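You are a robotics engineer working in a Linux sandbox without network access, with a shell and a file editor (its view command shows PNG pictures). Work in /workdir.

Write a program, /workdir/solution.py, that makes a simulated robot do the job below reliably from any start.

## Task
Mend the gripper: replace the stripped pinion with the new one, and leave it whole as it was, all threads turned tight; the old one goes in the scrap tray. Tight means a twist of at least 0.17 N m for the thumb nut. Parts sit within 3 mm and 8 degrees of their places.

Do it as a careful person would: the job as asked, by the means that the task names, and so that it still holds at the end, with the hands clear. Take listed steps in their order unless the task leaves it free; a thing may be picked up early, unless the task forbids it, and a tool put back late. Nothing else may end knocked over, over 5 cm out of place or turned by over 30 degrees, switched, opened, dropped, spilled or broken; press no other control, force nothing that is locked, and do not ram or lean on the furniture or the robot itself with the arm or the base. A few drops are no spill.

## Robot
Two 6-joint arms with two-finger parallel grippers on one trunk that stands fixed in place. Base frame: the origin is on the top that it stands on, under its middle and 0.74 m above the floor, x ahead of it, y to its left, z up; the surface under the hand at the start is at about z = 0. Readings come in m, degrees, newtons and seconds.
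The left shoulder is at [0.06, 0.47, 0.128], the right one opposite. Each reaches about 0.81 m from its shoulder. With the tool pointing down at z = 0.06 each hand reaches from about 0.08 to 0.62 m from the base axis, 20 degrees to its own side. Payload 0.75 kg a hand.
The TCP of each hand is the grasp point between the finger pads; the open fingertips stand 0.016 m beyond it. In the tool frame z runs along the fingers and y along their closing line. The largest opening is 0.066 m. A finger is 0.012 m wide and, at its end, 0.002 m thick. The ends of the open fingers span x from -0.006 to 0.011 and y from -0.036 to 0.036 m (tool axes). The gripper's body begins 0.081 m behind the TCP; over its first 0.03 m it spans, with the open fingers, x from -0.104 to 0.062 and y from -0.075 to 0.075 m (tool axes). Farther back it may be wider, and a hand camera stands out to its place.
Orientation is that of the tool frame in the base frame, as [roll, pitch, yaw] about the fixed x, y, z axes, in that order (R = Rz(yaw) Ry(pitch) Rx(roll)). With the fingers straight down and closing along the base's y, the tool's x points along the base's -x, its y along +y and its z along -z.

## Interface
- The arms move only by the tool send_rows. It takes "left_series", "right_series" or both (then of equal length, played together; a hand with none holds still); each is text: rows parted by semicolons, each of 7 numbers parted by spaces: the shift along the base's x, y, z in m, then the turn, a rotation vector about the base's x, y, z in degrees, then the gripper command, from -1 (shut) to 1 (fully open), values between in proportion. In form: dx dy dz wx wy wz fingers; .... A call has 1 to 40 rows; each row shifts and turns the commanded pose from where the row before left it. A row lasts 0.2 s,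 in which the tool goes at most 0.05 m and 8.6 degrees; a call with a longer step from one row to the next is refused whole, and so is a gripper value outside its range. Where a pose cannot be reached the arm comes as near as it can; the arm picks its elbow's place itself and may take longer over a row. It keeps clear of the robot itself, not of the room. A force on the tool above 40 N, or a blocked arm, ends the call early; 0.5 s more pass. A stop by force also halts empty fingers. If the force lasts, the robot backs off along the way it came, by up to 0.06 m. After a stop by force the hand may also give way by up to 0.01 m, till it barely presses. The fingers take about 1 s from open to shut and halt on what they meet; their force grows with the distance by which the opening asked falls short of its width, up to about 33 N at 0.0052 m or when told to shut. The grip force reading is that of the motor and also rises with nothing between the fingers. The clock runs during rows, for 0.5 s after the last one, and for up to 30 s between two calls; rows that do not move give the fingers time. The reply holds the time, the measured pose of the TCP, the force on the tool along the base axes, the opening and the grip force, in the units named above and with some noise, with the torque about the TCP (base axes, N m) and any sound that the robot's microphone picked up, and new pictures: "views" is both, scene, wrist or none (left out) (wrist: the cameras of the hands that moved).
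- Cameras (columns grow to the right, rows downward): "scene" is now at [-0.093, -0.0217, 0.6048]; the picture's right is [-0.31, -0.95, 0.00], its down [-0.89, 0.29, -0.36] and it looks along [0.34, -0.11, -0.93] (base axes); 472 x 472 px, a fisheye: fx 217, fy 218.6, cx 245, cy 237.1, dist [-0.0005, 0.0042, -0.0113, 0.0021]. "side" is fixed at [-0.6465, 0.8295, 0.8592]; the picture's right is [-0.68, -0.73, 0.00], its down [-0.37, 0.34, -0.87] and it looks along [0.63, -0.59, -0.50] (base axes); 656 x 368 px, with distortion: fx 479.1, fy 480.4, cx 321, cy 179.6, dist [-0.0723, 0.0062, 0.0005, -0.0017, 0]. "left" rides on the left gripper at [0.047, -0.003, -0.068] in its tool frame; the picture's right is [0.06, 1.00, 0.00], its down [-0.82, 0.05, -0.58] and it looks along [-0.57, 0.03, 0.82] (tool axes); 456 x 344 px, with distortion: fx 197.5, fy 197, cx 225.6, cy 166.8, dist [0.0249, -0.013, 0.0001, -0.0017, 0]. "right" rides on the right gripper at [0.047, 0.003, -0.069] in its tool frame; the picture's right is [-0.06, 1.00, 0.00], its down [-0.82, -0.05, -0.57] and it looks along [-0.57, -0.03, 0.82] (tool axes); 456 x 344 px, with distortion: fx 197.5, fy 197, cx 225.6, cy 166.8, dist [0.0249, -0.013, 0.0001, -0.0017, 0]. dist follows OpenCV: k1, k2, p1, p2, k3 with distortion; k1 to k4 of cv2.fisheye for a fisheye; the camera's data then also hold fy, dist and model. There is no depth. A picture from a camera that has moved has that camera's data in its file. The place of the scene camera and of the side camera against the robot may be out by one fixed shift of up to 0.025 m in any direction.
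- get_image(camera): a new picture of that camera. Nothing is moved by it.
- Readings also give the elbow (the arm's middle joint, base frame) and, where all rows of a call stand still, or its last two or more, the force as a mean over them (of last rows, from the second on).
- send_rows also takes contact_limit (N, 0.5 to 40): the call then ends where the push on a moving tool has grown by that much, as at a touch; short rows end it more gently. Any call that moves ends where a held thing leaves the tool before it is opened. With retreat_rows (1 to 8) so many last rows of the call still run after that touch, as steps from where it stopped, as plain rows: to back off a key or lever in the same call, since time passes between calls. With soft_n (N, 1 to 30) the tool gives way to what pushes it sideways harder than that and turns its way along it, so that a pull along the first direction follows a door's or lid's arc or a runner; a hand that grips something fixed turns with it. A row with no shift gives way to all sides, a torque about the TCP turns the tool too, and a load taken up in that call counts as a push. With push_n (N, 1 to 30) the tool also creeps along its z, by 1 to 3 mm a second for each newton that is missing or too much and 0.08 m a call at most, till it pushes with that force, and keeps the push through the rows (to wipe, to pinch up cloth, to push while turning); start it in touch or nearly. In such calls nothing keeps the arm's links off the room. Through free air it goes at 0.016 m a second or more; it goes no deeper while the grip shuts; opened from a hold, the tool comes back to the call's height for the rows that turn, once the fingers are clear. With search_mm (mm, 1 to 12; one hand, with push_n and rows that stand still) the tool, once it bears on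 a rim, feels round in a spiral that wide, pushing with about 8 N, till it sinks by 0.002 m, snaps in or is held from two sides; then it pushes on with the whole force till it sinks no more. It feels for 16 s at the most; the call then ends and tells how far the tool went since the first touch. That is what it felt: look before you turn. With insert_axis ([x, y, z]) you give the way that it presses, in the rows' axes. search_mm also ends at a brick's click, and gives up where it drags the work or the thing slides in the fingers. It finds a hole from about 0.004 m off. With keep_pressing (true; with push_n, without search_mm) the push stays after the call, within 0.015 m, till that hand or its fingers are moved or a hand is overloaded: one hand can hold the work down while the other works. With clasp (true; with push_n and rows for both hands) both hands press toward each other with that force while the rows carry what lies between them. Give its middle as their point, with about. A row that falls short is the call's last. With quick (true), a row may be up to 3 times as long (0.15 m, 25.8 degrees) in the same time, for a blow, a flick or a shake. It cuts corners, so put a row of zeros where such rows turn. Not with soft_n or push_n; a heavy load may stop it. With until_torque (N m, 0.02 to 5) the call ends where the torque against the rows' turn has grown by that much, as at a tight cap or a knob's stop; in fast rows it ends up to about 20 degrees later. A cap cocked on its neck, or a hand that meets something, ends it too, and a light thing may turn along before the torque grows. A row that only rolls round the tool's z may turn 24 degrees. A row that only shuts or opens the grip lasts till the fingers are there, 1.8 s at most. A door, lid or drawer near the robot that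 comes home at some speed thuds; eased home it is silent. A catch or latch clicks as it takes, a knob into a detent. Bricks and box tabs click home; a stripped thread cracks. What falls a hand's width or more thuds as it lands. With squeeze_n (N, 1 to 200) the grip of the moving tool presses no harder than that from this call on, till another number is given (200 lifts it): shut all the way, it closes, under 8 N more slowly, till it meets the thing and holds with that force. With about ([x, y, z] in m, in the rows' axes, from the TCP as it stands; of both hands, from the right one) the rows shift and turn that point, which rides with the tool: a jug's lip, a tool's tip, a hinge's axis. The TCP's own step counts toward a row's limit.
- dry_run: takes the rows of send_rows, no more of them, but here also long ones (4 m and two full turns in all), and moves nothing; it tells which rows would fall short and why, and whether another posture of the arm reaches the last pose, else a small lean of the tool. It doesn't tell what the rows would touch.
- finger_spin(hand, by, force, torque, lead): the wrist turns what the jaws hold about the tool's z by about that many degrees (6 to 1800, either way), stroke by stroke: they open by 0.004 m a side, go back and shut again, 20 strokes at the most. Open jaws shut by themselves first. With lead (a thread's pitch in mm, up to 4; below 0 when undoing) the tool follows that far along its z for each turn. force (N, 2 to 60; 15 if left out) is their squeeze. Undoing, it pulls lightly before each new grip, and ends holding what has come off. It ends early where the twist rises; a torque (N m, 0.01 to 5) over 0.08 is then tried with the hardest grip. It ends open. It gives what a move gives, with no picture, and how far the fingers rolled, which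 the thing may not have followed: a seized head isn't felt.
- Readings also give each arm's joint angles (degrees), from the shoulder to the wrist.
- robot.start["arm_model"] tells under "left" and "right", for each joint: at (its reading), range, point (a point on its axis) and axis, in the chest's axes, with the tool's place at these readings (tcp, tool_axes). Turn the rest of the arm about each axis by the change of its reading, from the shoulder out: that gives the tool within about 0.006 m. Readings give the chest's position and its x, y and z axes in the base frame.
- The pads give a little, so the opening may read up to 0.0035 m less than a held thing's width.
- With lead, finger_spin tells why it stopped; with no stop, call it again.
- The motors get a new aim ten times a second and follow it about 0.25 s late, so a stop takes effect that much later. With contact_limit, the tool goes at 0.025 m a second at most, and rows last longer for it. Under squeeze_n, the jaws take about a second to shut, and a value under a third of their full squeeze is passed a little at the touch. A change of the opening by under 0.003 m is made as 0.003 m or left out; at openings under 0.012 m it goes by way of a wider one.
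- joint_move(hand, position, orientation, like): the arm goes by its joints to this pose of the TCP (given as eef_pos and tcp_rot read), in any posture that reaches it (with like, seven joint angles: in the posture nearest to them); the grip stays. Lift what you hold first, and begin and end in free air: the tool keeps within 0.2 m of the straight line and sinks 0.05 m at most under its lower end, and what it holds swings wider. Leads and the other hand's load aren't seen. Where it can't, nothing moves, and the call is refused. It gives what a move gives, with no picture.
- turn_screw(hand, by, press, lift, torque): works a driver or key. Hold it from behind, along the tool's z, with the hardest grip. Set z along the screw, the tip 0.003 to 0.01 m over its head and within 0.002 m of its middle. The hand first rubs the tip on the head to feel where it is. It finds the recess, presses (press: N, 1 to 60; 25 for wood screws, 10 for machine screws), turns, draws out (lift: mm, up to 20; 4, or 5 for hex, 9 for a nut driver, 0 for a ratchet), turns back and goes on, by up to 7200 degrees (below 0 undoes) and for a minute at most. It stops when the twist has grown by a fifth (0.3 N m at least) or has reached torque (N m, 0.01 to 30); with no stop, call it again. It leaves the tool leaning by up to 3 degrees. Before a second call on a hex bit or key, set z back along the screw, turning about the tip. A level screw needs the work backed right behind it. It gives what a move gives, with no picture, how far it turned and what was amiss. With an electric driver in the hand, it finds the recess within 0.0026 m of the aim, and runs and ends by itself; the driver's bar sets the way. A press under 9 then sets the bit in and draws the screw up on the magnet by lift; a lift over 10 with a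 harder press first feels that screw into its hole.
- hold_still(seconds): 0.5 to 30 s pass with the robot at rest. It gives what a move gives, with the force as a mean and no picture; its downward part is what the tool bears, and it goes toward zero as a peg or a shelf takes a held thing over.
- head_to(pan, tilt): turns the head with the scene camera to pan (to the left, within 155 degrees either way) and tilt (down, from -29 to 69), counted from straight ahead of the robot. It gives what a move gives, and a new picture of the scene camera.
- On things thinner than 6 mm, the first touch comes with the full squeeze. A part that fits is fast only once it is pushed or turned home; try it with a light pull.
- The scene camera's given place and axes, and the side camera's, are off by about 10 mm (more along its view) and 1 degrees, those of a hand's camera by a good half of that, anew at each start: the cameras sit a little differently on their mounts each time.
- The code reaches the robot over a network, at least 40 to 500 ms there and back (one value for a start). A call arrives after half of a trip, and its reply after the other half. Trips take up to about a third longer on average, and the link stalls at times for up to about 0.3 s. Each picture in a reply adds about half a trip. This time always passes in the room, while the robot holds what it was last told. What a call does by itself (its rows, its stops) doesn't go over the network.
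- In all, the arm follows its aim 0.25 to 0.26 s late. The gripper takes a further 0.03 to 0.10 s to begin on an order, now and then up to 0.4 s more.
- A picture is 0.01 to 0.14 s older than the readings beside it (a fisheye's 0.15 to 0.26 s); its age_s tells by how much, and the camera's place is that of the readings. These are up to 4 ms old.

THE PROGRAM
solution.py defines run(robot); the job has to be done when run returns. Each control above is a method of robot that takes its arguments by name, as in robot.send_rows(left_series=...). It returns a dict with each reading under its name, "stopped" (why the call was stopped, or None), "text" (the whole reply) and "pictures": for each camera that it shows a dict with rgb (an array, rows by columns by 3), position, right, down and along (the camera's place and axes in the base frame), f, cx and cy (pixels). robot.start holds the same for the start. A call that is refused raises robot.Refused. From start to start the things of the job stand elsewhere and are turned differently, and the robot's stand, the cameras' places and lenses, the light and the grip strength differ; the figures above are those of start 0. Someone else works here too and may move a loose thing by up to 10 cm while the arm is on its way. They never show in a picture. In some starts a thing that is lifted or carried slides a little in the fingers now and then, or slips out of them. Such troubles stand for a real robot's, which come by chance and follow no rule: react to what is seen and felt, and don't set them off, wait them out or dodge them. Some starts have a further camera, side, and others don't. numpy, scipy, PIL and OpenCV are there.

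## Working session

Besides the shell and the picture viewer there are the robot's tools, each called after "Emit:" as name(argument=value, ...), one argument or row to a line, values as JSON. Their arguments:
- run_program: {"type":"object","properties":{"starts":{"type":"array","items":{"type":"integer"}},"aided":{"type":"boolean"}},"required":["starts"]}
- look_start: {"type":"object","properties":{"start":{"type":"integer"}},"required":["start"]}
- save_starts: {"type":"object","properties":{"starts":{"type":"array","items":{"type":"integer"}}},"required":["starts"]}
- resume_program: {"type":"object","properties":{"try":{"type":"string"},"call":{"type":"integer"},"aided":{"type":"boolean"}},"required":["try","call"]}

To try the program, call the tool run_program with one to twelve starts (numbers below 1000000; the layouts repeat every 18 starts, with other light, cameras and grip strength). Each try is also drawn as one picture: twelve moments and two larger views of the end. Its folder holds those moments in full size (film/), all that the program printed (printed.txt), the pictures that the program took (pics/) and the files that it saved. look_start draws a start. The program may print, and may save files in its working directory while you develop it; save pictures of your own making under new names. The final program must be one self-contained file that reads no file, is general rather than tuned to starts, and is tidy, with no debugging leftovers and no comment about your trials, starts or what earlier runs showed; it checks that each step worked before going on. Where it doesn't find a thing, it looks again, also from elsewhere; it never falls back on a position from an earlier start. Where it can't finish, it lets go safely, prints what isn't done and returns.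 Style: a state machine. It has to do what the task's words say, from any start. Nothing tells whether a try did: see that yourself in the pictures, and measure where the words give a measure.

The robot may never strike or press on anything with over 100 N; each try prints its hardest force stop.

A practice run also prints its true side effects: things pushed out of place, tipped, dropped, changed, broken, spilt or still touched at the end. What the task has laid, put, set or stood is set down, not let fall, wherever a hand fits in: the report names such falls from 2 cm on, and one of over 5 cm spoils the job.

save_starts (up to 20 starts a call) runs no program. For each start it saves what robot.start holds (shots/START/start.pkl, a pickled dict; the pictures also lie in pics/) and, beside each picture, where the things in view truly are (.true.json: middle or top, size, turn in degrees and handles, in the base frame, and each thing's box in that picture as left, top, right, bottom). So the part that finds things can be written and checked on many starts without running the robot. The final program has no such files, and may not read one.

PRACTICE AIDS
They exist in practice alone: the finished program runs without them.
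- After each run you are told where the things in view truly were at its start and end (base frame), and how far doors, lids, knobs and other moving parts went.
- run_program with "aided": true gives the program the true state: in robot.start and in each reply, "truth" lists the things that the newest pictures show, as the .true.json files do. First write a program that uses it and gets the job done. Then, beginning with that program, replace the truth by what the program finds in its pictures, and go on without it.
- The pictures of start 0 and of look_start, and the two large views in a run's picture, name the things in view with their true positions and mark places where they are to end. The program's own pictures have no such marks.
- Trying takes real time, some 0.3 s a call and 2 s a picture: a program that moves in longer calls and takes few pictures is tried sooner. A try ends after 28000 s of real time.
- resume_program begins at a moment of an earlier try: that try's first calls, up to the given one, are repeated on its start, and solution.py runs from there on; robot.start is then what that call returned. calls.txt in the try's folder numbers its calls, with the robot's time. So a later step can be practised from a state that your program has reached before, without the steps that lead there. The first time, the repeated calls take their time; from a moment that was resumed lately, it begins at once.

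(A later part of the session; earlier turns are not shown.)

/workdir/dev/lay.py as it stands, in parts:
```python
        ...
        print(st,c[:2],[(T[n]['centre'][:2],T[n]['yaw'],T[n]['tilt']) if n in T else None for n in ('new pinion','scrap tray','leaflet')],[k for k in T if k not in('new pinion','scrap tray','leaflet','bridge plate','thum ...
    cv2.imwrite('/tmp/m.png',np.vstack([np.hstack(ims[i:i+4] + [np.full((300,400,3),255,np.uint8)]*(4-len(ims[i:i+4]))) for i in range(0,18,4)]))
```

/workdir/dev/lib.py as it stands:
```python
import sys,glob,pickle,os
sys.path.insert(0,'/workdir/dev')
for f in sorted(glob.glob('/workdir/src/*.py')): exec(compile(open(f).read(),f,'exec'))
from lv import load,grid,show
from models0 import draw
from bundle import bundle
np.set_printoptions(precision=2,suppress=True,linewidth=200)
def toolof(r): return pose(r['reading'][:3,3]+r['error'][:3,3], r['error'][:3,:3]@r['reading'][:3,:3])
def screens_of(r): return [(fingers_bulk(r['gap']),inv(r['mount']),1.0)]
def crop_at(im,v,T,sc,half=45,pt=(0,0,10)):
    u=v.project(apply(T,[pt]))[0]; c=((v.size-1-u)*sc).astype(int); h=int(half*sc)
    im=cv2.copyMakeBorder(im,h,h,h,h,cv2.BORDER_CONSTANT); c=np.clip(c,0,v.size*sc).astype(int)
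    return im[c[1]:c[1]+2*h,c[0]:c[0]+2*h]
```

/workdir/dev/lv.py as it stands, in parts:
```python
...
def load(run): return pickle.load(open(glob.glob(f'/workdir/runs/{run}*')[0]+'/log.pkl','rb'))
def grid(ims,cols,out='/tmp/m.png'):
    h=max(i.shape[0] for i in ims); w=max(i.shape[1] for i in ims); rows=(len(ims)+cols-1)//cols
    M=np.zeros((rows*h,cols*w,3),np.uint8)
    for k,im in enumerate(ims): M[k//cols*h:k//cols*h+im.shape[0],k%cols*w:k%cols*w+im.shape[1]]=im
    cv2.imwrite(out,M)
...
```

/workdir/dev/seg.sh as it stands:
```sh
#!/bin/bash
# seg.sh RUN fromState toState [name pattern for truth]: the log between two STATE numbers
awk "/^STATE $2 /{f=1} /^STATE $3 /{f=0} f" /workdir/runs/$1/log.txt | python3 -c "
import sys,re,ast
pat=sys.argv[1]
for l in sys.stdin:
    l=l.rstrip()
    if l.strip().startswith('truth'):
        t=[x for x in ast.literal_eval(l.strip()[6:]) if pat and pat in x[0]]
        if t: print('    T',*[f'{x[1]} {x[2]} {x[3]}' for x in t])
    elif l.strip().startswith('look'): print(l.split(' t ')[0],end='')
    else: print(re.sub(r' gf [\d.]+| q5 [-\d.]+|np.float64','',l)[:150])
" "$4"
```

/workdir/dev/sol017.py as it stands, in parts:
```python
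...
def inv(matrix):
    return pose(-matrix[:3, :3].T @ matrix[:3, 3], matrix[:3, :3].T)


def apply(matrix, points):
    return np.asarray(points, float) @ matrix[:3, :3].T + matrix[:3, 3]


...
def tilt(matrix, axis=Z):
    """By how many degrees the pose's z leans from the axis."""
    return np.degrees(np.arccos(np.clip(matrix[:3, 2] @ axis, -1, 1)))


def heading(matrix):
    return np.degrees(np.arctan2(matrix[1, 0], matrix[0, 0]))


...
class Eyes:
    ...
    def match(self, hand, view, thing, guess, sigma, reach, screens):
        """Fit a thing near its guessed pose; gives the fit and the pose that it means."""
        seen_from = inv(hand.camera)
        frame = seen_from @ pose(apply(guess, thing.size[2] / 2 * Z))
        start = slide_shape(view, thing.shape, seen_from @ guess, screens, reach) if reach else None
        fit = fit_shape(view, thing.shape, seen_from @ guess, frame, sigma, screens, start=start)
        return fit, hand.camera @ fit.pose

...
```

```bash
cd /workdir; cp dev/sol017.py solution.py; cat > /tmp/a.py <<'E'
import pickle,numpy as np
import matplotlib; matplotlib.use('Agg'); import matplotlib.pyplot as plt
np.set_printoptions(precision=2,suppress=True,linewidth=200)
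fig,ax=plt.subplots(4,3,figsize=(15,9))
for k,st in enumerate((107,101,104,110)):
    R=pickle.load(open(f'runs/018_start{st}/rec.pkl','rb')); A=np.array([r[2] for r in R]); Q=np.array([r[3] for r in R])
    for j in range(3):
        ax[k,j].plot((A-Q)[:,j],'.-'); ax[k,j].plot((A[:,j]-np.repeat([A[:28,j].mean(),A[28:,j].mean()],28))/4,'-',lw=.5); ax[k,j].grid(); ax[k,j].set_title(f'{st} j{j}',fontsize=8)
    for o in (0,28):
        up=(A-Q)[[o,o+6]].mean(0); dn=(A-Q)[[o+3,o+9]].mean(0); print(st,'half',abs(up-dn)/2,'mid',(up+dn)/2)
plt.tight_layout(); plt.savefig('/tmp/m.png',dpi=90)
E
python3 /tmp/a.py
```

```text
Traceback (most recent call last):
  File "/tmp/a.py", line 2, in <module>
    import matplotlib; matplotlib.use('Agg'); import matplotlib.pyplot as plt
    ^^^^^^^^^^^^^^^^^
ModuleNotFoundError: No module named 'matplotlib'
```

View /tmp/m.png

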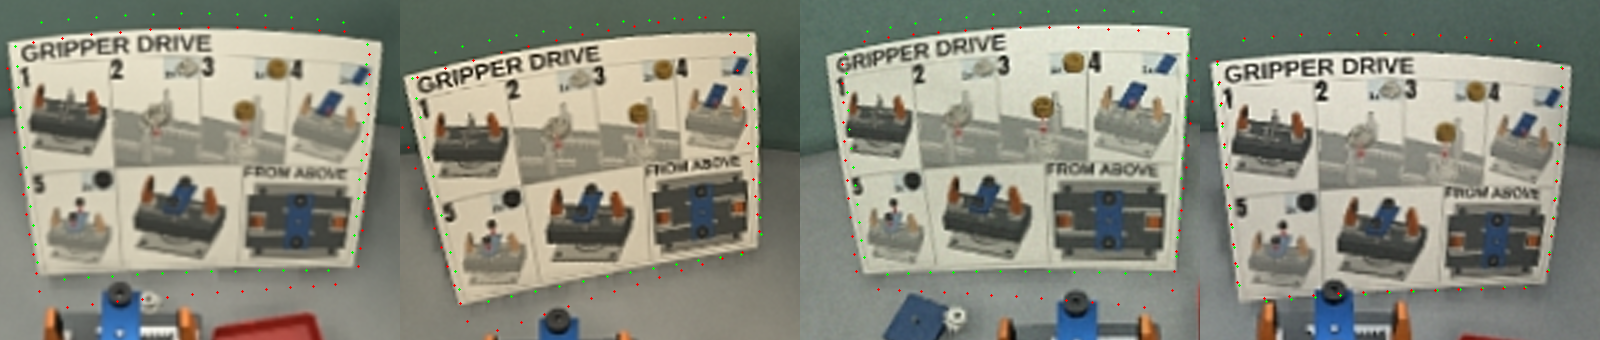

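```bash
cd /workdir; cat > /tmp/a.py <<'E'
import pickle,numpy as np
np.set_printoptions(precision=2,suppress=True,linewidth=220,floatmode='fixed')
for k,st in enumerate((107,101,104,110)):
    R=pickle.load(open(f'runs/018_start{st}/rec.pkl','rb')); A=np.array([r[2] for r in R]); Q=np.array([r[3] for r in R])
    for o in (0,28):
        up=(A-Q)[[o,o+6]].mean(0); dn=(A-Q)[[o+3,o+9]].mean(0); print(st,'half',abs(up-dn)/2,'mid',(up+dn)/2)
    for o in (0,28):
        for j in (1,2): print('   j',j,(A-Q)[o:o+12,j],(A-Q)[o+12:o+28,j])
E
python3 /tmp/a.py
```

```text
107 half [0.06 1.07 0.41 0.24 0.15 0.30] mid [-0.06 -1.35 -0.50 -0.07  0.19 -0.11]
107 half [0.01 0.68 0.54 0.08 0.29 0.11] mid [ 0.12 -0.87 -0.03 -0.09 -0.19  0.23]
   j 1 [-2.46 -2.36 -2.29  0.03  0.06 -0.11 -2.38 -2.39 -2.29 -0.58 -0.55 -0.65] [-1.17 -1.65 -2.09 -2.43 -2.52 -2.47 -2.23 -2.62 -2.13 -1.59 -0.99 -0.54 -0.26 -0.34  0.08 -0.17]
   j 2 [-0.87 -0.87 -0.79 -0.62 -0.76 -0.70 -0.94 -0.79 -0.62  0.44  0.30  0.17] [-0.15 -0.43 -0.44 -0.60 -0.47 -0.50 -0.74 -0.55 -0.05  0.20 -0.07 -0.17 -0.16 -0.01 -0.50 -0.31]
   j 1 [-1.52 -1.49 -1.47 -0.23 -0.21 -0.23 -1.58 -1.57 -1.44 -0.16 -0.20 -0.30] [-0.78 -1.22 -1.43 -1.51 -1.32 -1.17 -1.35 -1.29 -0.74 -0.20 -0.06 -0.06 -0.11 -0.06  0.10 -0.05]
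   j 2 [-0.53 -0.46 -0.25  0.66  0.60  0.44 -0.60 -0.53 -0.41  0.36  0.33  0.25] [-0.13 -0.31 -0.51 -0.53 -0.76 -0.70 -0.55 -0.59 -0.20  0.13  0.11  0.21  0.28  0.45  0.15  0.16]
101 half [0.11 0.99 0.56 0.25 0.17 0.15] mid [-0.04 -1.48 -0.36 -0.02  0.03 -0.13]
101 half [0.14 0.72 0.50 0.04 0.20 0.22] mid [ 0.00 -0.66 -0.39  0.03  0.03  0.06]
   j 1 [-2.39 -2.30 -2.13 -0.33 -0.39 -0.45 -2.56 -2.57 -2.39 -0.65 -0.74 -0.79] [-1.29 -1.73 -2.23 -2.65 -2.69 -2.48 -2.67 -2.46 -1.87 -1.36 -0.88 -0.65 -0.35 -0.24 -0.58 -0.22]
   j 2 [-0.91 -0.92 -0.85  0.02  0.02 -0.04 -0.93 -0.75 -0.65  0.37  0.45  0.39] [-0.04 -0.44 -0.73 -0.44 -0.54 -0.80 -0.80 -1.01 -0.65 -0.22  0.13 -0.10 -0.08  0.13  0.27 -0.14]
   j 1 [-1.36 -1.37 -1.25 -0.02  0.01 -0.03 -1.41 -1.38 -1.35  0.14  0.12  0.16] [-0.44 -0.91 -1.36 -1.58 -1.44 -1.55 -1.43 -1.54 -0.93 -0.44 -0.12  0.01  0.17  0.23  0.17 -0.13]
   j 2 [-0.86 -0.69 -0.60  0.16  0.05 -0.07 -0.93 -0.85 -0.70  0.06 -0.01 -0.15] [-0.48 -0.66 -0.76 -0.80 -0.70 -0.68 -0.75 -0.77 -0.29  0.02  0.17 -0.10 -0.11 -0.29 -0.23  0.04]
104 half [0.15 1.18 0.48 0.10 0.19 0.12] mid [-0.08 -1.35 -0.38 -0.01  0.02 -0.02]
104 half [0.09 0.85 0.47 0.14 0.19 0.05] mid [-0.03 -0.58 -0.38 -0.13 -0.15 -0.02]
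   j 1 [-2.44 -2.39 -2.21 -0.20 -0.25 -0.37 -2.62 -2.56 -2.42 -0.15 -0.18 -0.26] [-0.82 -1.26 -1.79 -2.25 -2.57 -2.71 -2.97 -2.56 -2.00 -1.56 -1.01 -0.50 -0.29 -0.01 -0.18 -0.01]
   j 2 [-0.93 -0.84 -0.76  0.07  0.07 -0.00 -0.80 -0.72 -0.54  0.12  0.07 -0.05] [-0.35 -0.84 -0.83 -0.77 -0.81 -0.71 -0.24 -0.65 -0.32 -0.10 -0.07  0.06  0.00 -0.17 -0.11 -0.20]
   j 1 [-1.30 -1.29 -1.24  0.31  0.31  0.21 -1.56 -1.52 -1.43  0.24  0.21  0.16] [-0.35 -0.79 -1.32 -1.57 -1.24 -1.61 -1.59 -1.20 -0.72 -0.19  0.06  0.23  0.31  0.13  0.24  0.20]
   j 2 [-0.95 -0.85 -0.65  0.06 -0.03 -0.11 -0.74 -0.69 -0.47  0.12  0.06 -0.04] [-0.41 -0.83 -0.83 -0.74 -0.87 -0.71 -0.77 -0.86 -0.32 -0.03  0.12  0.02  0.02  0.08  0.10  0.14]
110 half [0.53 1.47 0.59 0.03 0.13 0.16] mid [-0.37 -1.24  0.51  0.04 -0.45 -0.12]
110 half [0.19 0.62 0.56 0.19 0.24 0.15] mid [-0.08 -0.72 -0.26  0.03 -0.06 -0.15]
   j 1 [-2.64 -2.66 -2.58 -0.35 -0.39 -0.39 -2.78 -2.70 -2.60  0.82  0.88  0.85] [ 0.03 -1.32 -1.77 -2.30 -2.74 -3.05 -2.99 -2.45 -1.79 -1.36 -0.83 -0.34  0.20 -0.00  0.01  0.00]
   j 2 [-0.08  0.05  0.19  0.43  0.39  0.15 -0.08 -0.12 -0.02  1.77  1.59  1.44] [ 1.10  0.60  0.14 -0.12 -0.32 -0.10 -0.64 -0.85 -0.62 -0.10  0.18  0.04 -0.17 -0.59 -0.29  0.01]
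   j 1 [-1.16 -1.14 -1.09 -0.08 -0.07 -0.09 -1.53 -1.49 -1.45 -0.13 -0.25 -0.33] [-0.86 -1.31 -1.77 -1.73 -1.56 -1.60 -1.39 -1.51 -0.94 -0.40 -0.22 -0.10 -0.04 -0.08 -0.02 -0.02]
   j 2 [-1.00 -0.93 -0.70  0.29  0.21  0.10 -0.63 -0.58 -0.44  0.31  0.29  0.18] [-0.22 -0.56 -0.55 -0.57 -0.88 -0.85 -0.88 -0.85 -0.38 -0.07  0.18  0.12  0.13 -0.09  0.01 -0.04]
```

```bash
cd /workdir; dev/seg.sh 017_start107 3 4 xx | grep "^    t" | cut -c1-110 | sed -n '1,30p;150,172p'; dev/seg.sh 017_start107 12 13 xx | grep "^    t" | cut -c1-110 | sed -n '1,22p'
```

```text
    t 75.0 r p [225.8  26.3 141.3] r [0.2 0.1 0.4] gap 38.9 F [2.8, 5.8, 0.6] tw -0.02
    t 76.2 r p [225.8  26.3 141.4] r [0.2 0.2 0.3] gap 34.1 F [-0.2, 3.0, -1.1] tw -0.05
    t 78.8 r p [226.2  26.4 141.8] r [  0.1   0.3 -86.4] gap 34.1 F [2.5, 8.1, 0.4] tw 0.05
    t 82.0 r p [226.4  24.7 135.8] r [  0.1   0.  -86.6] gap 34.1 F [-3.8, -7.7, -3.7] tw -0.00
    t 84.6 r p [227.3  25.9 135.2] r [ -0.2  -0.1 -86.6] gap 34.1 F [0.8, 3.9, 0.6] tw 0.02
    t 87.2 r p [226.   26.7 136.7] r [  0.3   0.1 -86.4] gap 34.1 F [1.6, 4.4, 1.7] tw 0.03
    t 88.8 r p [226.5  26.4 136.7] r [  0.5   0.1 -86.5] gap 22.9 F [2.6, 5.4, 1.7] tw 0.03
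    t 92.8 r p [226.4  25.6 137. ] r [ 0.2 -0.1 93.4] gap 22.9 F [4.1, 7.8, 4.7] tw -0.08
    t 94.2 r p [226.4  25.6 137.1] r [ 0.3 -0.1 93.5] gap 22.9 F [0.5, 0.0, -1.0] tw -0.04
    t 95.6 r p [226.4  25.6 137.1] r [ 0.3 -0.1 93.5] gap 33.9 F [-0.1, -0.4, -1.8] tw 0.01
    t 99.6 r p [226.4  25.6 137.4] r [  0.1   0.1 -86.4] gap 33.9 F [-1.5, -7.2, -3.5] tw -0.00
    t 102.1 r p [226.6  25.8 138.2] r [  0.1   0.2 -86.8] gap 22.9 F [-4.5, -14.2, -2.2] tw 0.03
    t 106.1 r p [226.3  26.8 138.9] r [ 0.7 -0.3 93.5] gap 22.9 F [1.4, 6.4, 0.9] tw -0.07
    t 107.5 r p [226.3  26.8 138.9] r [ 0.7 -0.3 93.5] gap 22.9 F [-7.3, -19.7, -13.8] tw -0.00
    t 108.9 r p [226.2  26.4 140.1] r [ 0.5 -0.1 93.5] gap 33.9 F [-5.6, -14.2, -6.5] tw -0.00
    t 112.9 r p [226.1  27.  138.2] r [  0.2   0.7 -86.3] gap 33.9 F [1.3, 6.4, 1.5] tw 0.02
    t 116.1 r p [226.7  26.5 137.1] r [  0.1   0.2 -86.5] gap 33.9 F [3.0, 8.5, 4.9] tw -0.01
    t 117.8 r p [226.8  26.5 137. ] r [  0.    0.3 -86.5] gap 22.9 F [2.3, 7.1, 4.0] tw 0.01
    t 121.8 r p [226.7  26.  137.4] r [ 0.2 -0.1 93.4] gap 22.9 F [-0.7, -0.8, 2.6] tw -0.09
    t 123.2 r p [226.7  26.  137.4] r [ 0.2 -0.1 93.4] gap 22.9 F [-1.1, -5.6, -3.1] tw -0.06
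    t 124.7 r p [226.8  26.  137.6] r [ 0.2 -0.1 93.4] gap 33.9 F [-2.2, -6.2, -2.8] tw -0.01
    t 128.5 r p [225.4  24.6 134.3] r [ -0.4  -0.  -86.6] gap 33.9 F [-2.0, -8.2, -6.2] tw 0.02
    t 131.7 r p [225.1  24.3 134.3] r [ -0.3  -0.1 -86.4] gap 33.9 F [-6.1, -13.7, -5.7] tw 0.00
    t 134.3 r p [226.1  25.7 137.9] r [ -0.1  -0.1 -86.6] gap 33.9 F [-6.6, -18.0, -6.3] tw -0.03
    t 136.1 r p [226.5  25.8 138.1] r [ -0.    0.  -86.6] gap 22.9 F [-3.5, -10.5, 0.3] tw -0.01
    t 140.1 r p [226.4  27.  138.7] r [ 0.  -0.1 93.1] gap 22.9 F [1.8, 6.4, 3.5] tw -0.11
    t 141.5 r p [226.3  27.  138.7] r [ 0.  -0.1 93.2] gap 22.9 F [1.6, 5.0, 1.4] tw -0.04
    t 143.0 r p [227.1  27.3 138.8] r [-0.2 -0.4 93.2] gap 33.9 F [1.2, 4.1, -0.4] tw -0.01
    t 146.8 r p [226.9  28.1 139.9] r [  0.5   0.1 -86.6] gap 33.9 F [3.0, 8.6, 2.0] tw 0.07
    t 150.0 r p [227.6  26.8 137.6] r [  0.2   0.  -86.7] gap 33.9 F [-5.8, -15.5, -5.8] tw -0.02
    t 462.1 r p [226.2  26.7 140. ] r [ 1.  -0.2 93.5] gap 22.9 F [-4.5, -13.5, -1.0] tw -0.02
    t 463.6 r p [226.6  27.4 139.7] r [ 1.7 -0.2 93.3] gap 22.9 F [6.9, 20.0, 6.0] tw -0.01
    t 465.0 r p [226.4  27.4 139.8] r [ 1.9 -0.1 93.3] gap 33.9 F [4.0, 7.7, 1.6] tw 0.01
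    t 468.8 r p [227.   27.6 143.4] r [  0.6   1.2 -86.4] gap 33.9 F [-4.8, -13.1, -6.2] tw 0.10
    t 471.9 r p [225.   26.8 145.2] r [  0.3   0.2 -86.7] gap 33.9 F [-2.4, -8.3, -1.9] tw 0.01
    t 474.5 r p [228.   26.7 138. ] r [  0.   -0.1 -86.7] gap 33.9 F [-0.5, -2.6, -2.2] tw -0.05
    t 477.2 r p [226.   24.7 137. ] r [ -0.5  -0.2 -86.3] gap 33.9 F [3.0, 10.8, 2.9] tw -0.03
    t 479.9 r p [224.9  25.6 145. ] r [  0.3   0.  -86.5] gap 33.9 F [0.0, 3.1, 1.8] tw 0.01
    t 482.5 r p [226.1  26.4 140.9] r [  0.2  -0.1 -86.5] gap 33.9 F [1.7, 6.4, 1.7] tw -0.01
    t 484.1 r p [226.1  26.4 140.9] r [  0.2  -0.1 -86.5] gap 22.9 F [1.4, 2.4, 1.7] tw 0.01
    t 488.1 r p [226.4  26.2 142.4] r [ 1.4 -0.2 93.3] gap 22.9 F [-1.8, -2.5, 0.6] tw -0.05
    t 489.5 r p [227.1  26.5 142.8] r [ 2.6  0.1 93.2] gap 22.9 F [3.9, 10.1, 4.4] tw -0.02
    t 491.1 r p [227.1  27.  141.8] r [ 2.7  0.1 93.1] gap 33.9 F [6.0, 15.8, 3.8] tw -0.02
    t 494.9 r p [227.8  25.5 141. ] r [  0.    1.4 -86.2] gap 33.9 F [-1.2, -4.2, -3.8] tw 0.06
    t 498.0 r p [226.3  26.9 142.3] r [  0.3   0.2 -86.5] gap 33.9 F [4.0, 10.4, 3.3] tw -0.03
    t 500.7 r p [226.   24.7 138.8] r [ -0.2  -0.1 -86.7] gap 33.9 F [1.3, 2.7, 0.5] tw 0.01
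    t 503.3 r p [226.1  24.4 139.4] r [ -0.4  -0.2 -86.2] gap 33.9 F [-5.8, -17.2, -7.5] tw -0.02
    t 505.9 r p [225.2  26.4 141.3] r [  0.2   0.1 -86.7] gap 33.9 F [5.0, 14.6, 5.3] tw 0.00
    t 507.6 r p [226.1  25.8 141.2] r [  0.3   0.  -86.7] gap 22.9 F [2.4, 6.8, 2.4] tw -0.00
    t 511.6 r p [226.2  26.2 143.8] r [ 1.2 -0.2 93.3] gap 22.9 F [2.9, 8.6, 4.2] tw -0.06
    t 513.0 r p [226.6  26.  143.5] r [ 1.7  0.  93.3] gap 22.9 F [-3.2, -6.6, -3.8] tw -0.06
    t 514.4 r p [226.1  26.3 143.8] r [ 2.2  0.3 93.2] gap 33.9 F [-1.7, -4.1, -2.7] tw -0.02
    t 518.2 r p [227.7  25.2 144.9] r [  0.1   1.2 -86.1] gap 33.9 F [-2.8, -10.2, -4.3] tw 0.06
    t 667.9 r p [156.1  26.1 136.6] r [ 0.  -0.   0.3] gap 39.8 F [1.1, 7.5, 1.9] tw -0.03
    t 669.3 r p [156.3  26.  136.6] r [ 0.  -0.1  0.3] gap 33.9 F [1.1, 2.5, 0.0] tw 0.02
    t 671.9 r p [155.8  25.7 135.7] r [ -0.   -0.1 -78.8] gap 33.9 F [0.2, -0.9, -2.3] tw 0.06
    t 675.1 r p [153.1  24.6 135.8] r [ -0.2   0.1 -78.8] gap 33.9 F [-1.6, -6.7, -0.9] tw -0.00
    t 677.8 r p [153.7  26.5 135.1] r [  0.   -0.  -78.8] gap 33.9 F [2.3, 9.9, 3.2] tw -0.02
    t 679.4 r p [153.8  26.8 135. ] r [  0.1   0.1 -78.8] gap 23.5 F [0.3, 4.3, 0.7] tw -0.04
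    t 683.4 r p [154.1  25.1 135.4] r [ -0.4   0.3 100.8] gap 23.3 F [0.3, 11.4, 8.0] tw -0.08
    t 684.8 r p [154.1  25.  135.4] r [ -0.4   0.3 100.8] gap 23.3 F [-1.9, -6.5, -5.1] tw -0.04
    t 686.2 r p [154.5  24.9 135.6] r [ -0.4   0.2 100.8] gap 34.3 F [-2.2, -6.1, -4.0] tw -0.04
    t 690.0 r p [154.5  25.6 136.1] r [ -0.1  -0.4 -78.5] gap 34.3 F [-2.0, -7.3, -3.1] tw 0.07
    t 692.3 r p [154.2  25.9 135.9] r [ -0.5  -0.7 -78.8] gap 23.5 F [-0.1, 2.1, 0.5] tw 0.06
    t 696.3 r p [154.1  26.7 136.3] r [ -0.7   0.3 100.9] gap 23.5 F [-0.3, 1.0, -0.6] tw -0.06
    t 697.7 r p [154.1  26.7 136.3] r [ -0.7   0.3 100.9] gap 23.5 F [-3.4, -17.0, -2.3] tw -0.01
    t 699.1 r p [154.4  26.7 137.9] r [ -0.8   0.2 100.9] gap 33.7 F [-3.5, -14.9, -5.7] tw 0.01
    t 702.9 r p [154.8  28.7 137.6] r [  0.1  -0.5 -78.5] gap 33.7 F [3.0, 12.5, 3.6] tw 0.07
    t 706.1 r p [154.1  27.2 136.2] r [  0.    0.  -78.7] gap 33.7 F [-0.6, -1.4, -1.9] tw -0.03
    t 708.7 r p [154.9  25.7 135.5] r [  0.2   0.  -78.7] gap 33.7 F [0.8, 5.5, 2.2] tw -0.02
    t 710.5 r p [153.9  25.5 135.6] r [ -0.    0.3 -78.7] gap 23.8 F [0.0, 4.5, 3.0] tw -0.05
    t 714.5 r p [153.6  26.6 135.7] r [  0.1  -0.1 101.3] gap 23.5 F [-1.5, -0.7, 0.4] tw -0.09
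    t 716.2 r p [153.5  26.6 135.7] r [  0.   -0.  101.3] gap 23.5 F [0.2, -1.0, -0.6] tw 0.02
    t 717.6 r p [153.8  26.5 135.8] r [ -0.1  -0.1 101.4] gap 33.7 F [-1.0, -2.8, -3.7] tw 0.01
    t 721.6 r p [153.3  26.9 134.3] r [  0.1   0.1 -79. ] gap 33.7 F [3.9, 16.8, 3.3] tw 0.04
```

```bash
cd /workdir; cat > /tmp/a.py <<'E'
import pickle,numpy as np,re
from scipy.spatial.transform import Rotation as Ro
np.set_printoptions(precision=1,suppress=True,linewidth=220,floatmode='fixed')
for st in (101,102,108,111):
    S=pickle.load(open(f'runs/017_start{st}/snaps.pkl','rb'))
    print(st,*[f"{s['state']}{s['hands'][0]['bias']}" for s in S if s['state'] in('unscrew','screw','tighten','release')][:2],'...',*[f"{s['state']}{s['hands'][0]['bias']}" for s in S if s['state'] in('screw','tighten')])
for st in range(100,112):
    rows=[]
    for l in open(f'runs/017_start{st}/log.txt'):
        m=re.match(r'    t ([\d.]+) r p \[(.*?)\] r \[(.*?)\] gap ([\d.]+)',l)
        if m: rows.append((float(m[1]),np.array(m[2].split(),float),Ro.from_rotvec(np.array(m[3].split(),float),degrees=True).as_matrix(),float(m[4])))
    c=[]
    for a,b in zip(rows,rows[1:]):
        ang=np.degrees(Ro.from_matrix(a[2].T@b[2]).magnitude())
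        if ang>165 and b[3]>30: c.append((np.degrees(np.linalg.norm(a[2][:,2]-b[2][:,2])),b[1][2]-a[1][2]))
    c=np.array(c); print(st,'cone',np.array([x.mean() for x in np.array_split(c[:,0],8)]),'dz rms',np.array([np.sqrt((x**2).mean()) for x in np.array_split(c[:,1],8)]))
E
python3 /tmp/a.py
```

```text
101 unscrew[ 0.1 -1.4 -0.6 -0.1  0.2 -0.0] unscrew[ 0.3 -1.2 -0.8 -0.1  0.4  0.3] ... screw[-0.0 -1.6  0.4 -0.0 -0.8 -0.5] tighten[ 0.3 -1.2 -1.1  0.2  1.0  0.1] screw[ 0.2 -2.0  0.4  0.4 -0.4 -0.1] tighten[-0.4 -1.6  0.2  0.9  0.1 -0.9]
102 unscrew[ 0.1 -1.7 -0.0 -0.2  0.1  0.2] unscrew[-0.1 -1.5 -0.3  0.3  0.3  0.1] ... screw[ 0.3 -1.5  0.1 -0.5 -0.1  0.7] tighten[-0.3 -2.8  1.5  0.1 -1.4  0.1] screw[-0.0 -2.0  0.1 -1.0  0.1  0.2] tighten[-0.4 -2.8  1.7  0.2 -1.9 -0.4]
108 unscrew[-0.2 -1.2 -0.3  0.0 -0.2 -0.2] unscrew[ 0.1 -1.1 -0.3  0.1 -0.1  0.4] ... screw[ 0.1 -0.8 -1.0  0.0  0.8  0.3] tighten[ 0.5 -0.8 -0.9 -0.6  0.2  0.8] screw[ 0.3 -0.5 -1.4  0.1  0.7  0.1] tighten[ 0.7 -0.7 -1.4 -1.0  0.7  1.5]
111 unscrew[ 0.0 -1.3 -0.4 -0.0 -0.0 -0.2] unscrew[-0.1 -1.3 -0.4  0.2  0.1  0.1] ... screw[ 0.2 -1.2 -0.5 -0.3  0.2  0.3] tighten[ 0.1 -1.2 -1.1 -0.3  0.5  0.5] screw[-0.1 -0.9 -1.4 -0.1  0.9  0.3] tighten[ 0.3 -1.4 -0.6 -0.4  0.2  0.6]
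100 cone [0.3 0.2 0.5 0.4 0.2 0.2 0.3 0.2] dz rms [0.4 1.2 1.4 0.9 0.3 0.7 0.4 0.5]
101 cone [0.2 0.3 0.4 0.2 0.6 0.7 1.2 1.8] dz rms [0.8 1.3 1.2 0.8 1.4 3.9 2.2 2.8]
102 cone [0.1 0.1 0.1 0.2 0.4 0.5 0.8 0.8] dz rms [0.6 0.5 0.8 1.0 5.0 7.0 7.0 7.1]
103 cone [0.2 0.3 0.3 0.2 0.4 0.2 0.3 0.3] dz rms [0.7 0.8 0.5 0.4 0.6 0.7 0.5 0.3]
104 cone [0.1 0.1 0.2 0.3 0.2 0.2 0.1 0.2] dz rms [0.4 0.3 0.2 0.1 0.4 0.2 0.1 0.4]
105 cone [0.2 0.1 0.2 0.2 0.2 0.6 0.8 0.9] dz rms [0.4 0.4 0.5 0.2 0.7 2.4 2.7 4.0]
106 cone [0.1 0.1 0.2 0.1 0.3 0.3 0.5 0.8] dz rms [0.2 0.4 0.2 0.5 0.6 0.7 1.1 2.6]
107 cone [0.2 0.2 0.4 0.7 0.9 0.2 0.5 0.6] dz rms [1.8 1.3 2.4 1.1 1.8 1.7 1.9 7.3]
108 cone [0.2 0.1 0.2 0.3 0.8 0.9 1.0 1.1] dz rms [0.5 0.3 0.6 0.6 1.2 1.3 1.3 1.3]
109 cone [0.2 0.2 0.3 0.3 0.3 0.3 0.5 0.6] dz rms [0.8 0.5 0.9 2.1 0.9 1.6 1.4 0.7]
110 cone [0.3 0.2 0.1 0.2 0.6 0.3 0.3 0.3] dz rms [1.1 0.5 0.7 0.8 0.8 0.8 1.1 0.6]
111 cone [0.1 0.2 0.2 1.4 0.4 0.4 0.6 0.7] dz rms [0.2 0.4 0.4 3.2 0.8 0.9 0.8 1.4]
```

```bash
cd /workdir; grep -h TEXT runs/017_*/log.txt | cut -c1-160 | sed 's/[0-9.]\+/N/g' | sort | uniq -c | sort -rn | head; grep -rh "joints allow" runs/*/printed.txt runs/*/log.txt 2>/dev/null | head -3 | cut -c1-300; python3 -c "
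import pickle; s=pickle.load(open('shots/0/start.pkl','rb')); print(s['text'][-600:])"; dev/seg.sh 017_start102 39 40 xx | grep "^    t\|STATE" | cut -c1-110 | sed -n '1,40p'
```

```text
      1       TEXT heard: thud
right joints allow a turn about the tool's z of: [110.0, -230.0]
-0.05, 0.03, -0.04]
left_finger_gap: 0.066
left_grip_force: 0.0
left_joint angles: [0.1, -2.0, 0.0, 77.3, -0.1, 105.4, -0.1]
left_elbow: [0.1088, 0.47, 0.43]
right_eef_pos: [0.3131, -0.2776, 0.3105]
right_tcp_rot: [-179.7, -0.1, 180.0]
right_wrist_force: [1.2, 0.3, -0.6]
right_wrist_torque: [-0.02, 0.02, -0.01]
right_finger_gap: 0.066
right_grip_force: 0.1
right_joint angles: [37.3, -5.8, 0.0, 80.8, -0.1, 105.3, 37.2]
right_elbow: [0.083, -0.4522, 0.4329]
chest position: [0.0002, 0.0001, 0.128]
chest axes: [[1.0, 0.0004, 0.0], [-0.0004, 1.0, 0.0], [0.0, 0.0, 1.0]]
head pan, tilt: [-17.9, 68.8]
STATE 39 pick_up far thumb nut seat t 1136.5 calls 589
    t 1138.6 r p [178.9 -51.5 208.9] r [ 0.7 -0.1  0.3] gap 52.2 F [3.0, 8.9, 4.4] tw 0.04
    t 1140.7 r p [ 208.2 -127.   206. ] r [ 0.4 -0.2 -0.2] gap 52.2 F [3.9, 7.0, 4.2] tw -0.02
    t 1142.5 r p [ 208.5 -128.6  177.5] r [-0.4  0.3  0.2] gap 52.2 F [1.2, 1.8, -1.5] tw 0.02
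    t 1144.0 r p [ 208.6 -128.7  177.5] r [-0.5  0.2  0.2] gap 66.0 F [0.2, 2.2, -1.5] tw 0.00
    t 1146.2 r p [ 208.9 -128.6  205.9] r [-1.1 -0.2 -0.1] gap 66.0 F [-0.9, -2.2, -4.5] tw -0.01
    t 1148.9 r p [ 203.9 -128.2  207. ] r [  2.4  -5.3 -30.1] gap 66.0 F [3.4, 10.9, 6.1] tw -0.00
    t 1151.8 r p [ 204.3 -132.   112.9] r [  1.2  -4.7 -30. ] gap 66.0 F [1.1, 2.1, 1.3] tw 0.01
    t 1153.7 r p [ 204.  -132.   112.8] r [  1.2  -4.7 -30. ] gap 39.1 F [2.8, 2.4, 1.2] tw 0.03
    t 1156.5 r p [ 202.1 -126.7   66. ] r [  1.   -2.9 -29.8] gap 39.1 F [-0.2, 0.1, -2.1] tw -0.00
    t 1158.1 r p [ 202.  -126.8   66. ] r [  1.   -2.9 -29.8] gap 39.1 F [-0.2, 3.1, 0.2] tw -0.02
    t 1160.7 r p [ 205.3 -126.8   39.7] r [  0.6  -1.6 -30.1] gap 39.1 F [3.1, 11.2, 1.9] tw 0.02
    t 1162.3 r p [ 205.5 -127.1   39.4] r [  0.6  -1.6 -30.1] gap 39.1 F [3.2, 8.8, 0.1] tw 0.02
    t 1164.5 r p [ 203.6 -127.8   22.1] r [  0.4   0.5 -30.1] gap 39.1 F [1.5, 4.6, -0.3] tw -0.05
    t 1167.6 r p [ 204.1 -126.7   24.1] r [ -0.3   3.6 -29.6] gap 39.1 F [2.0, 5.4, -0.6] tw -0.06
    t 1169.4 r p [ 204.  -126.9   24. ] r [ -0.3   3.6 -29.6] gap 23.5 F [2.9, 4.6, 0.8] tw 0.01
```

```bash
cd /workdir; grep -n "^STATE\|TROUBLE" runs/017_start104/log.txt | sed -n 22,40p; dev/seg.sh 017_start104 25 26 new | grep -v "^    t " | sed 's/  look [0-9]* left//' | cut -c1-130 | awk '/T \[/{t=$0} /track/{k=$3 $4} /see_hold/{print t, k, $5 $6, $(NF-9), $(NF-8), $(NF-7), $(NF-6)}' | head -40
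```

```text
519:STATE 21 lift stripped pinion tray t 750.1 calls 358
530:STATE 22 carry stripped pinion tray t 768.2 calls 368
535:STATE 23 scrap stripped pinion tray t 768.2 calls 369
561:STATE 24 pick_up new pinion seat t 804.5 calls 388
595:STATE 25 lift new pinion seat t 845.6 calls 411
599:STATE 26 carry new pinion seat t 851.4 calls 414
603:STATE 27 fit new pinion seat t 851.4 calls 415
791:TROUBLE fit Trouble("the new pinion doesn't go on")
792:STATE 28 recover new pinion seat t 1035.8 calls 518
800:STATE 29 carry new pinion seat t 1048.1 calls 525
805:STATE 30 fit new pinion seat t 1048.1 calls 526
991:TROUBLE fit Trouble("the new pinion doesn't go on")
992:STATE 31 recover new pinion seat t 1224.4 calls 627
1000:STATE 32 carry new pinion seat t 1236.6 calls 634
1005:STATE 33 fit new pinion seat t 1236.6 calls 635
1138:STATE 34 release new pinion seat t 1358.8 calls 710
1147:STATE 35 pick_up bush seat t 1369.1 calls 715
1182:STATE 36 lift bush seat t 1413.8 calls 739
1186:STATE 37 carry bush seat t 1419.7 calls 742
```

```bash
cd /workdir; cat > dev/fits.py <<'E'
"""fits.py RUN...: for each lowering in fit: estimated against true place of the part, and how high it ended"""
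exec(open('/workdir/dev/lib.py').read())
for run in sys.argv[1:]:
    L=load(run); prev=None
    for r in L:
        if r['side']=='scene' or r['tag']!='fit' or not r.get('truth'): continue
        B=r['bench']; k=[i for i,p in enumerate(B['parts']) if p[0]=='hand'][0]; name=['thumb nut','thumb nut','bridge plate','brass bush','stripped pinion','new pinion'][k]
        h=[f for f in r['fits'] if f[0]=='see_hold']
        if not h: continue
        T=inv(B['fixture'])@r['tool']@r['mount']@h[0][3]
        seatx=[36,-36,0,0,0,0][k]; H=[20,20,8,11.4,20,20][k]
        fx=np.array([t['centre'] for t in L[0]['truth']+L[1]['truth']+L[3]['truth'] if t['name']=='bridge plate'][0])*1000
        ts=[t for t in r['truth'] if t['name']==name and 'centre' in t]
        if not ts: continue
        t=min(ts,key=lambda t:np.linalg.norm(1000*np.array(t['centre'][:2])-fx[:2]-(seatx,0)))
        print(run[-3:],r['n'],r['side'][0],name[:9],'est',apply(T,H/2*Z)-(seatx,0,0),'tilt %.1f'%tilt(T),'spin %.1f'%((heading(T)+360/28)%(360/14)-360/28),'true',1000*np.array(t['centre'])-(fx[0]+seatx,fx[1],0),t['tilt'],'spin %.0f'%((t['yaw']+90+360/28)%(360/14)-360/28))
E
OPENBLAS_NUM_THREADS=1 python3 dev/fits.py 017_start104 | grep "new pin" | head -44
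```

```text
104 72 l new pinio est [  4.17  -7.22 167.46] tilt 4.3 spin 4.2 true [  4.  -7. 168.] 5 spin 4
104 73 l new pinio est [ -0.34   1.37 133.  ] tilt 0.8 spin -0.3 true [ -1.   1. 134.] 1 spin -1
104 74 l new pinio est [  0.81  -1.43 127.36] tilt 0.2 spin 0.0 true [  0.  -2. 129.] 1 spin -0
104 75 l new pinio est [  0.42  -0.03 125.54] tilt 0.4 spin 0.2 true [  0.  -1. 127.] 1 spin -0
104 76 l new pinio est [  0.3    0.27 132.13] tilt 0.7 spin 0.0 true [  0.   0. 133.] 1 spin -0
104 77 l new pinio est [  0.37  -0.34 139.68] tilt 0.2 spin 0.2 true [  0.  -1. 141.] 2 spin -0
104 78 l new pinio est [ -0.51   0.43 126.09] tilt 0.4 spin -0.2 true [ -1.   0. 127.] 2 spin -1
104 79 l new pinio est [  0.36  -0.82 125.25] tilt 0.6 spin -0.4 true [  0.  -1. 126.] 2 spin -1
104 80 l new pinio est [  0.07  -1.62 130.7 ] tilt 0.4 spin -0.4 true [  0.  -2. 132.] 2 spin -1
104 81 l new pinio est [  1.02  -0.12 142.04] tilt 0.1 spin -0.2 true [  1.   0. 143.] 2 spin -0
104 82 l new pinio est [  1.62  -0.58 125.24] tilt 0.2 spin 0.3 true [  1.  -1. 126.] 2 spin -0
104 83 l new pinio est [  1.39  -0.86 129.04] tilt 0.2 spin -0.1 true [  1.  -1. 130.] 2 spin -0
104 84 l new pinio est [  1.26  -0.5  135.12] tilt 0.3 spin 0.1 true [  1.  -1. 136.] 2 spin -0
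104 85 l new pinio est [  0.82   1.51 144.16] tilt 0.2 spin 0.1 true [  0.   1. 145.] 2 spin -0
104 86 l new pinio est [  0.44   1.31 124.3 ] tilt 0.5 spin 0.0 true [  0.   1. 125.] 2 spin -0
104 87 l new pinio est [  0.92   0.39 127.97] tilt 0.3 spin -0.4 true [  1.   0. 129.] 2 spin -1
104 88 l new pinio est [  1.15   0.25 136.69] tilt 0.6 spin -0.4 true [  1.   0. 138.] 2 spin -1
104 89 l new pinio est [ -1.3    0.75 144.57] tilt 0.4 spin -0.3 true [ -2.   1. 145.] 2 spin -1
104 90 l new pinio est [  0.03   0.37 127.3 ] tilt 0.5 spin 0.2 true [  0.   0. 128.] 1 spin -0
104 91 l new pinio est [ -0.4    0.48 128.14] tilt 0.2 spin 0.2 true [ -1.   0. 129.] 2 spin -0
104 92 l new pinio est [ -0.99   0.96 130.56] tilt 0.2 spin 0.3 true [ -1.   0. 132.] 2 spin -0
104 93 l new pinio est [  0.    -1.28 142.69] tilt 0.4 spin -0.3 true [  0.  -1. 143.] 1 spin -0
104 94 l new pinio est [ -1.41  -1.12 126.25] tilt 0.4 spin 0.2 true [ -2.  -1. 127.] 2 spin -0
104 95 l new pinio est [ -0.56  -1.72 126.59] tilt 0.6 spin -0.3 true [ -1.  -2. 128.] 2 spin -0
104 96 l new pinio est [  0.22  -1.46 132.98] tilt 0.7 spin -0.1 true [  0.  -2. 134.] 2 spin -0
104 97 l new pinio est [  0.36  -1.46 144.91] tilt 0.4 spin 0.0 true [  0.  -2. 146.] 2 spin -0
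104 98 l new pinio est [  1.37  -0.05 125.2 ] tilt 0.3 spin 0.2 true [  1.   0. 126.] 1 spin -0
104 99 l new pinio est [  0.02  -2.82 126.34] tilt 0.8 spin -0.6 true [  0.  -3. 127.] 2 spin -1
104 101 l new pinio est [  0.1   -0.4  159.88] tilt 0.3 spin -0.0 true [  0.  -1. 161.] 2 spin -0
104 102 l new pinio est [ -0.1   -0.62 133.07] tilt 0.5 spin -0.3 true [ -1.  -1. 134.] 2 spin -1
104 103 l new pinio est [  0.59  -0.12 130.76] tilt 0.3 spin 0.1 true [  0.   0. 132.] 2 spin -0
104 104 l new pinio est [  0.62   0.2  123.89] tilt 0.3 spin 0.4 true [  0.   0. 125.] 2 spin -0
104 105 l new pinio est [  1.02  -0.6  131.3 ] tilt 0.3 spin 0.3 true [  1.  -1. 132.] 2 spin -0
104 106 l new pinio est [ -0.25   0.17 140.89] tilt 0.6 spin 0.3 true [ -1.   0. 142.] 1 spin -0
104 107 l new pinio est [  0.1   -0.83 125.21] tilt 0.6 spin -0.4 true [  0.  -1. 126.] 2 spin -0
104 108 l new pinio est [  0.67  -0.43 124.6 ] tilt 0.3 spin 0.2 true [  0.  -1. 126.] 2 spin -0
104 109 l new pinio est [  1.12  -0.37 131.14] tilt 0.3 spin 0.2 true [  1.  -1. 132.] 2 spin -0
104 110 l new pinio est [  1.39  -0.36 144.93] tilt 0.2 spin 0.1 true [  1.  -1. 146.] 2 spin -0
104 111 l new pinio est [  0.99   0.21 123.97] tilt 0.3 spin 0.3 true [  1.   0. 125.] 2 spin -0
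104 112 l new pinio est [  1.59  -0.74 130.4 ] tilt 0.3 spin -0.3 true [  1.  -1. 131.] 2 spin -0
104 113 l new pinio est [  1.72  -0.78 132.3 ] tilt 0.5 spin -0.3 true [  1.  -1. 133.] 2 spin -0
104 114 l new pinio est [  0.61   1.36 140.97] tilt 0.1 spin -0.3 true [  0.   1. 141.] 2 spin -0
104 115 l new pinio est [  0.42   1.62 126.09] tilt 0.4 spin 0.4 true [  0.   1. 127.] 2 spin -0
104 116 l new pinio est [  0.59   0.83 128.16] tilt 0.1 spin 0.2 true [  0.   0. 129.] 2 spin -0
```

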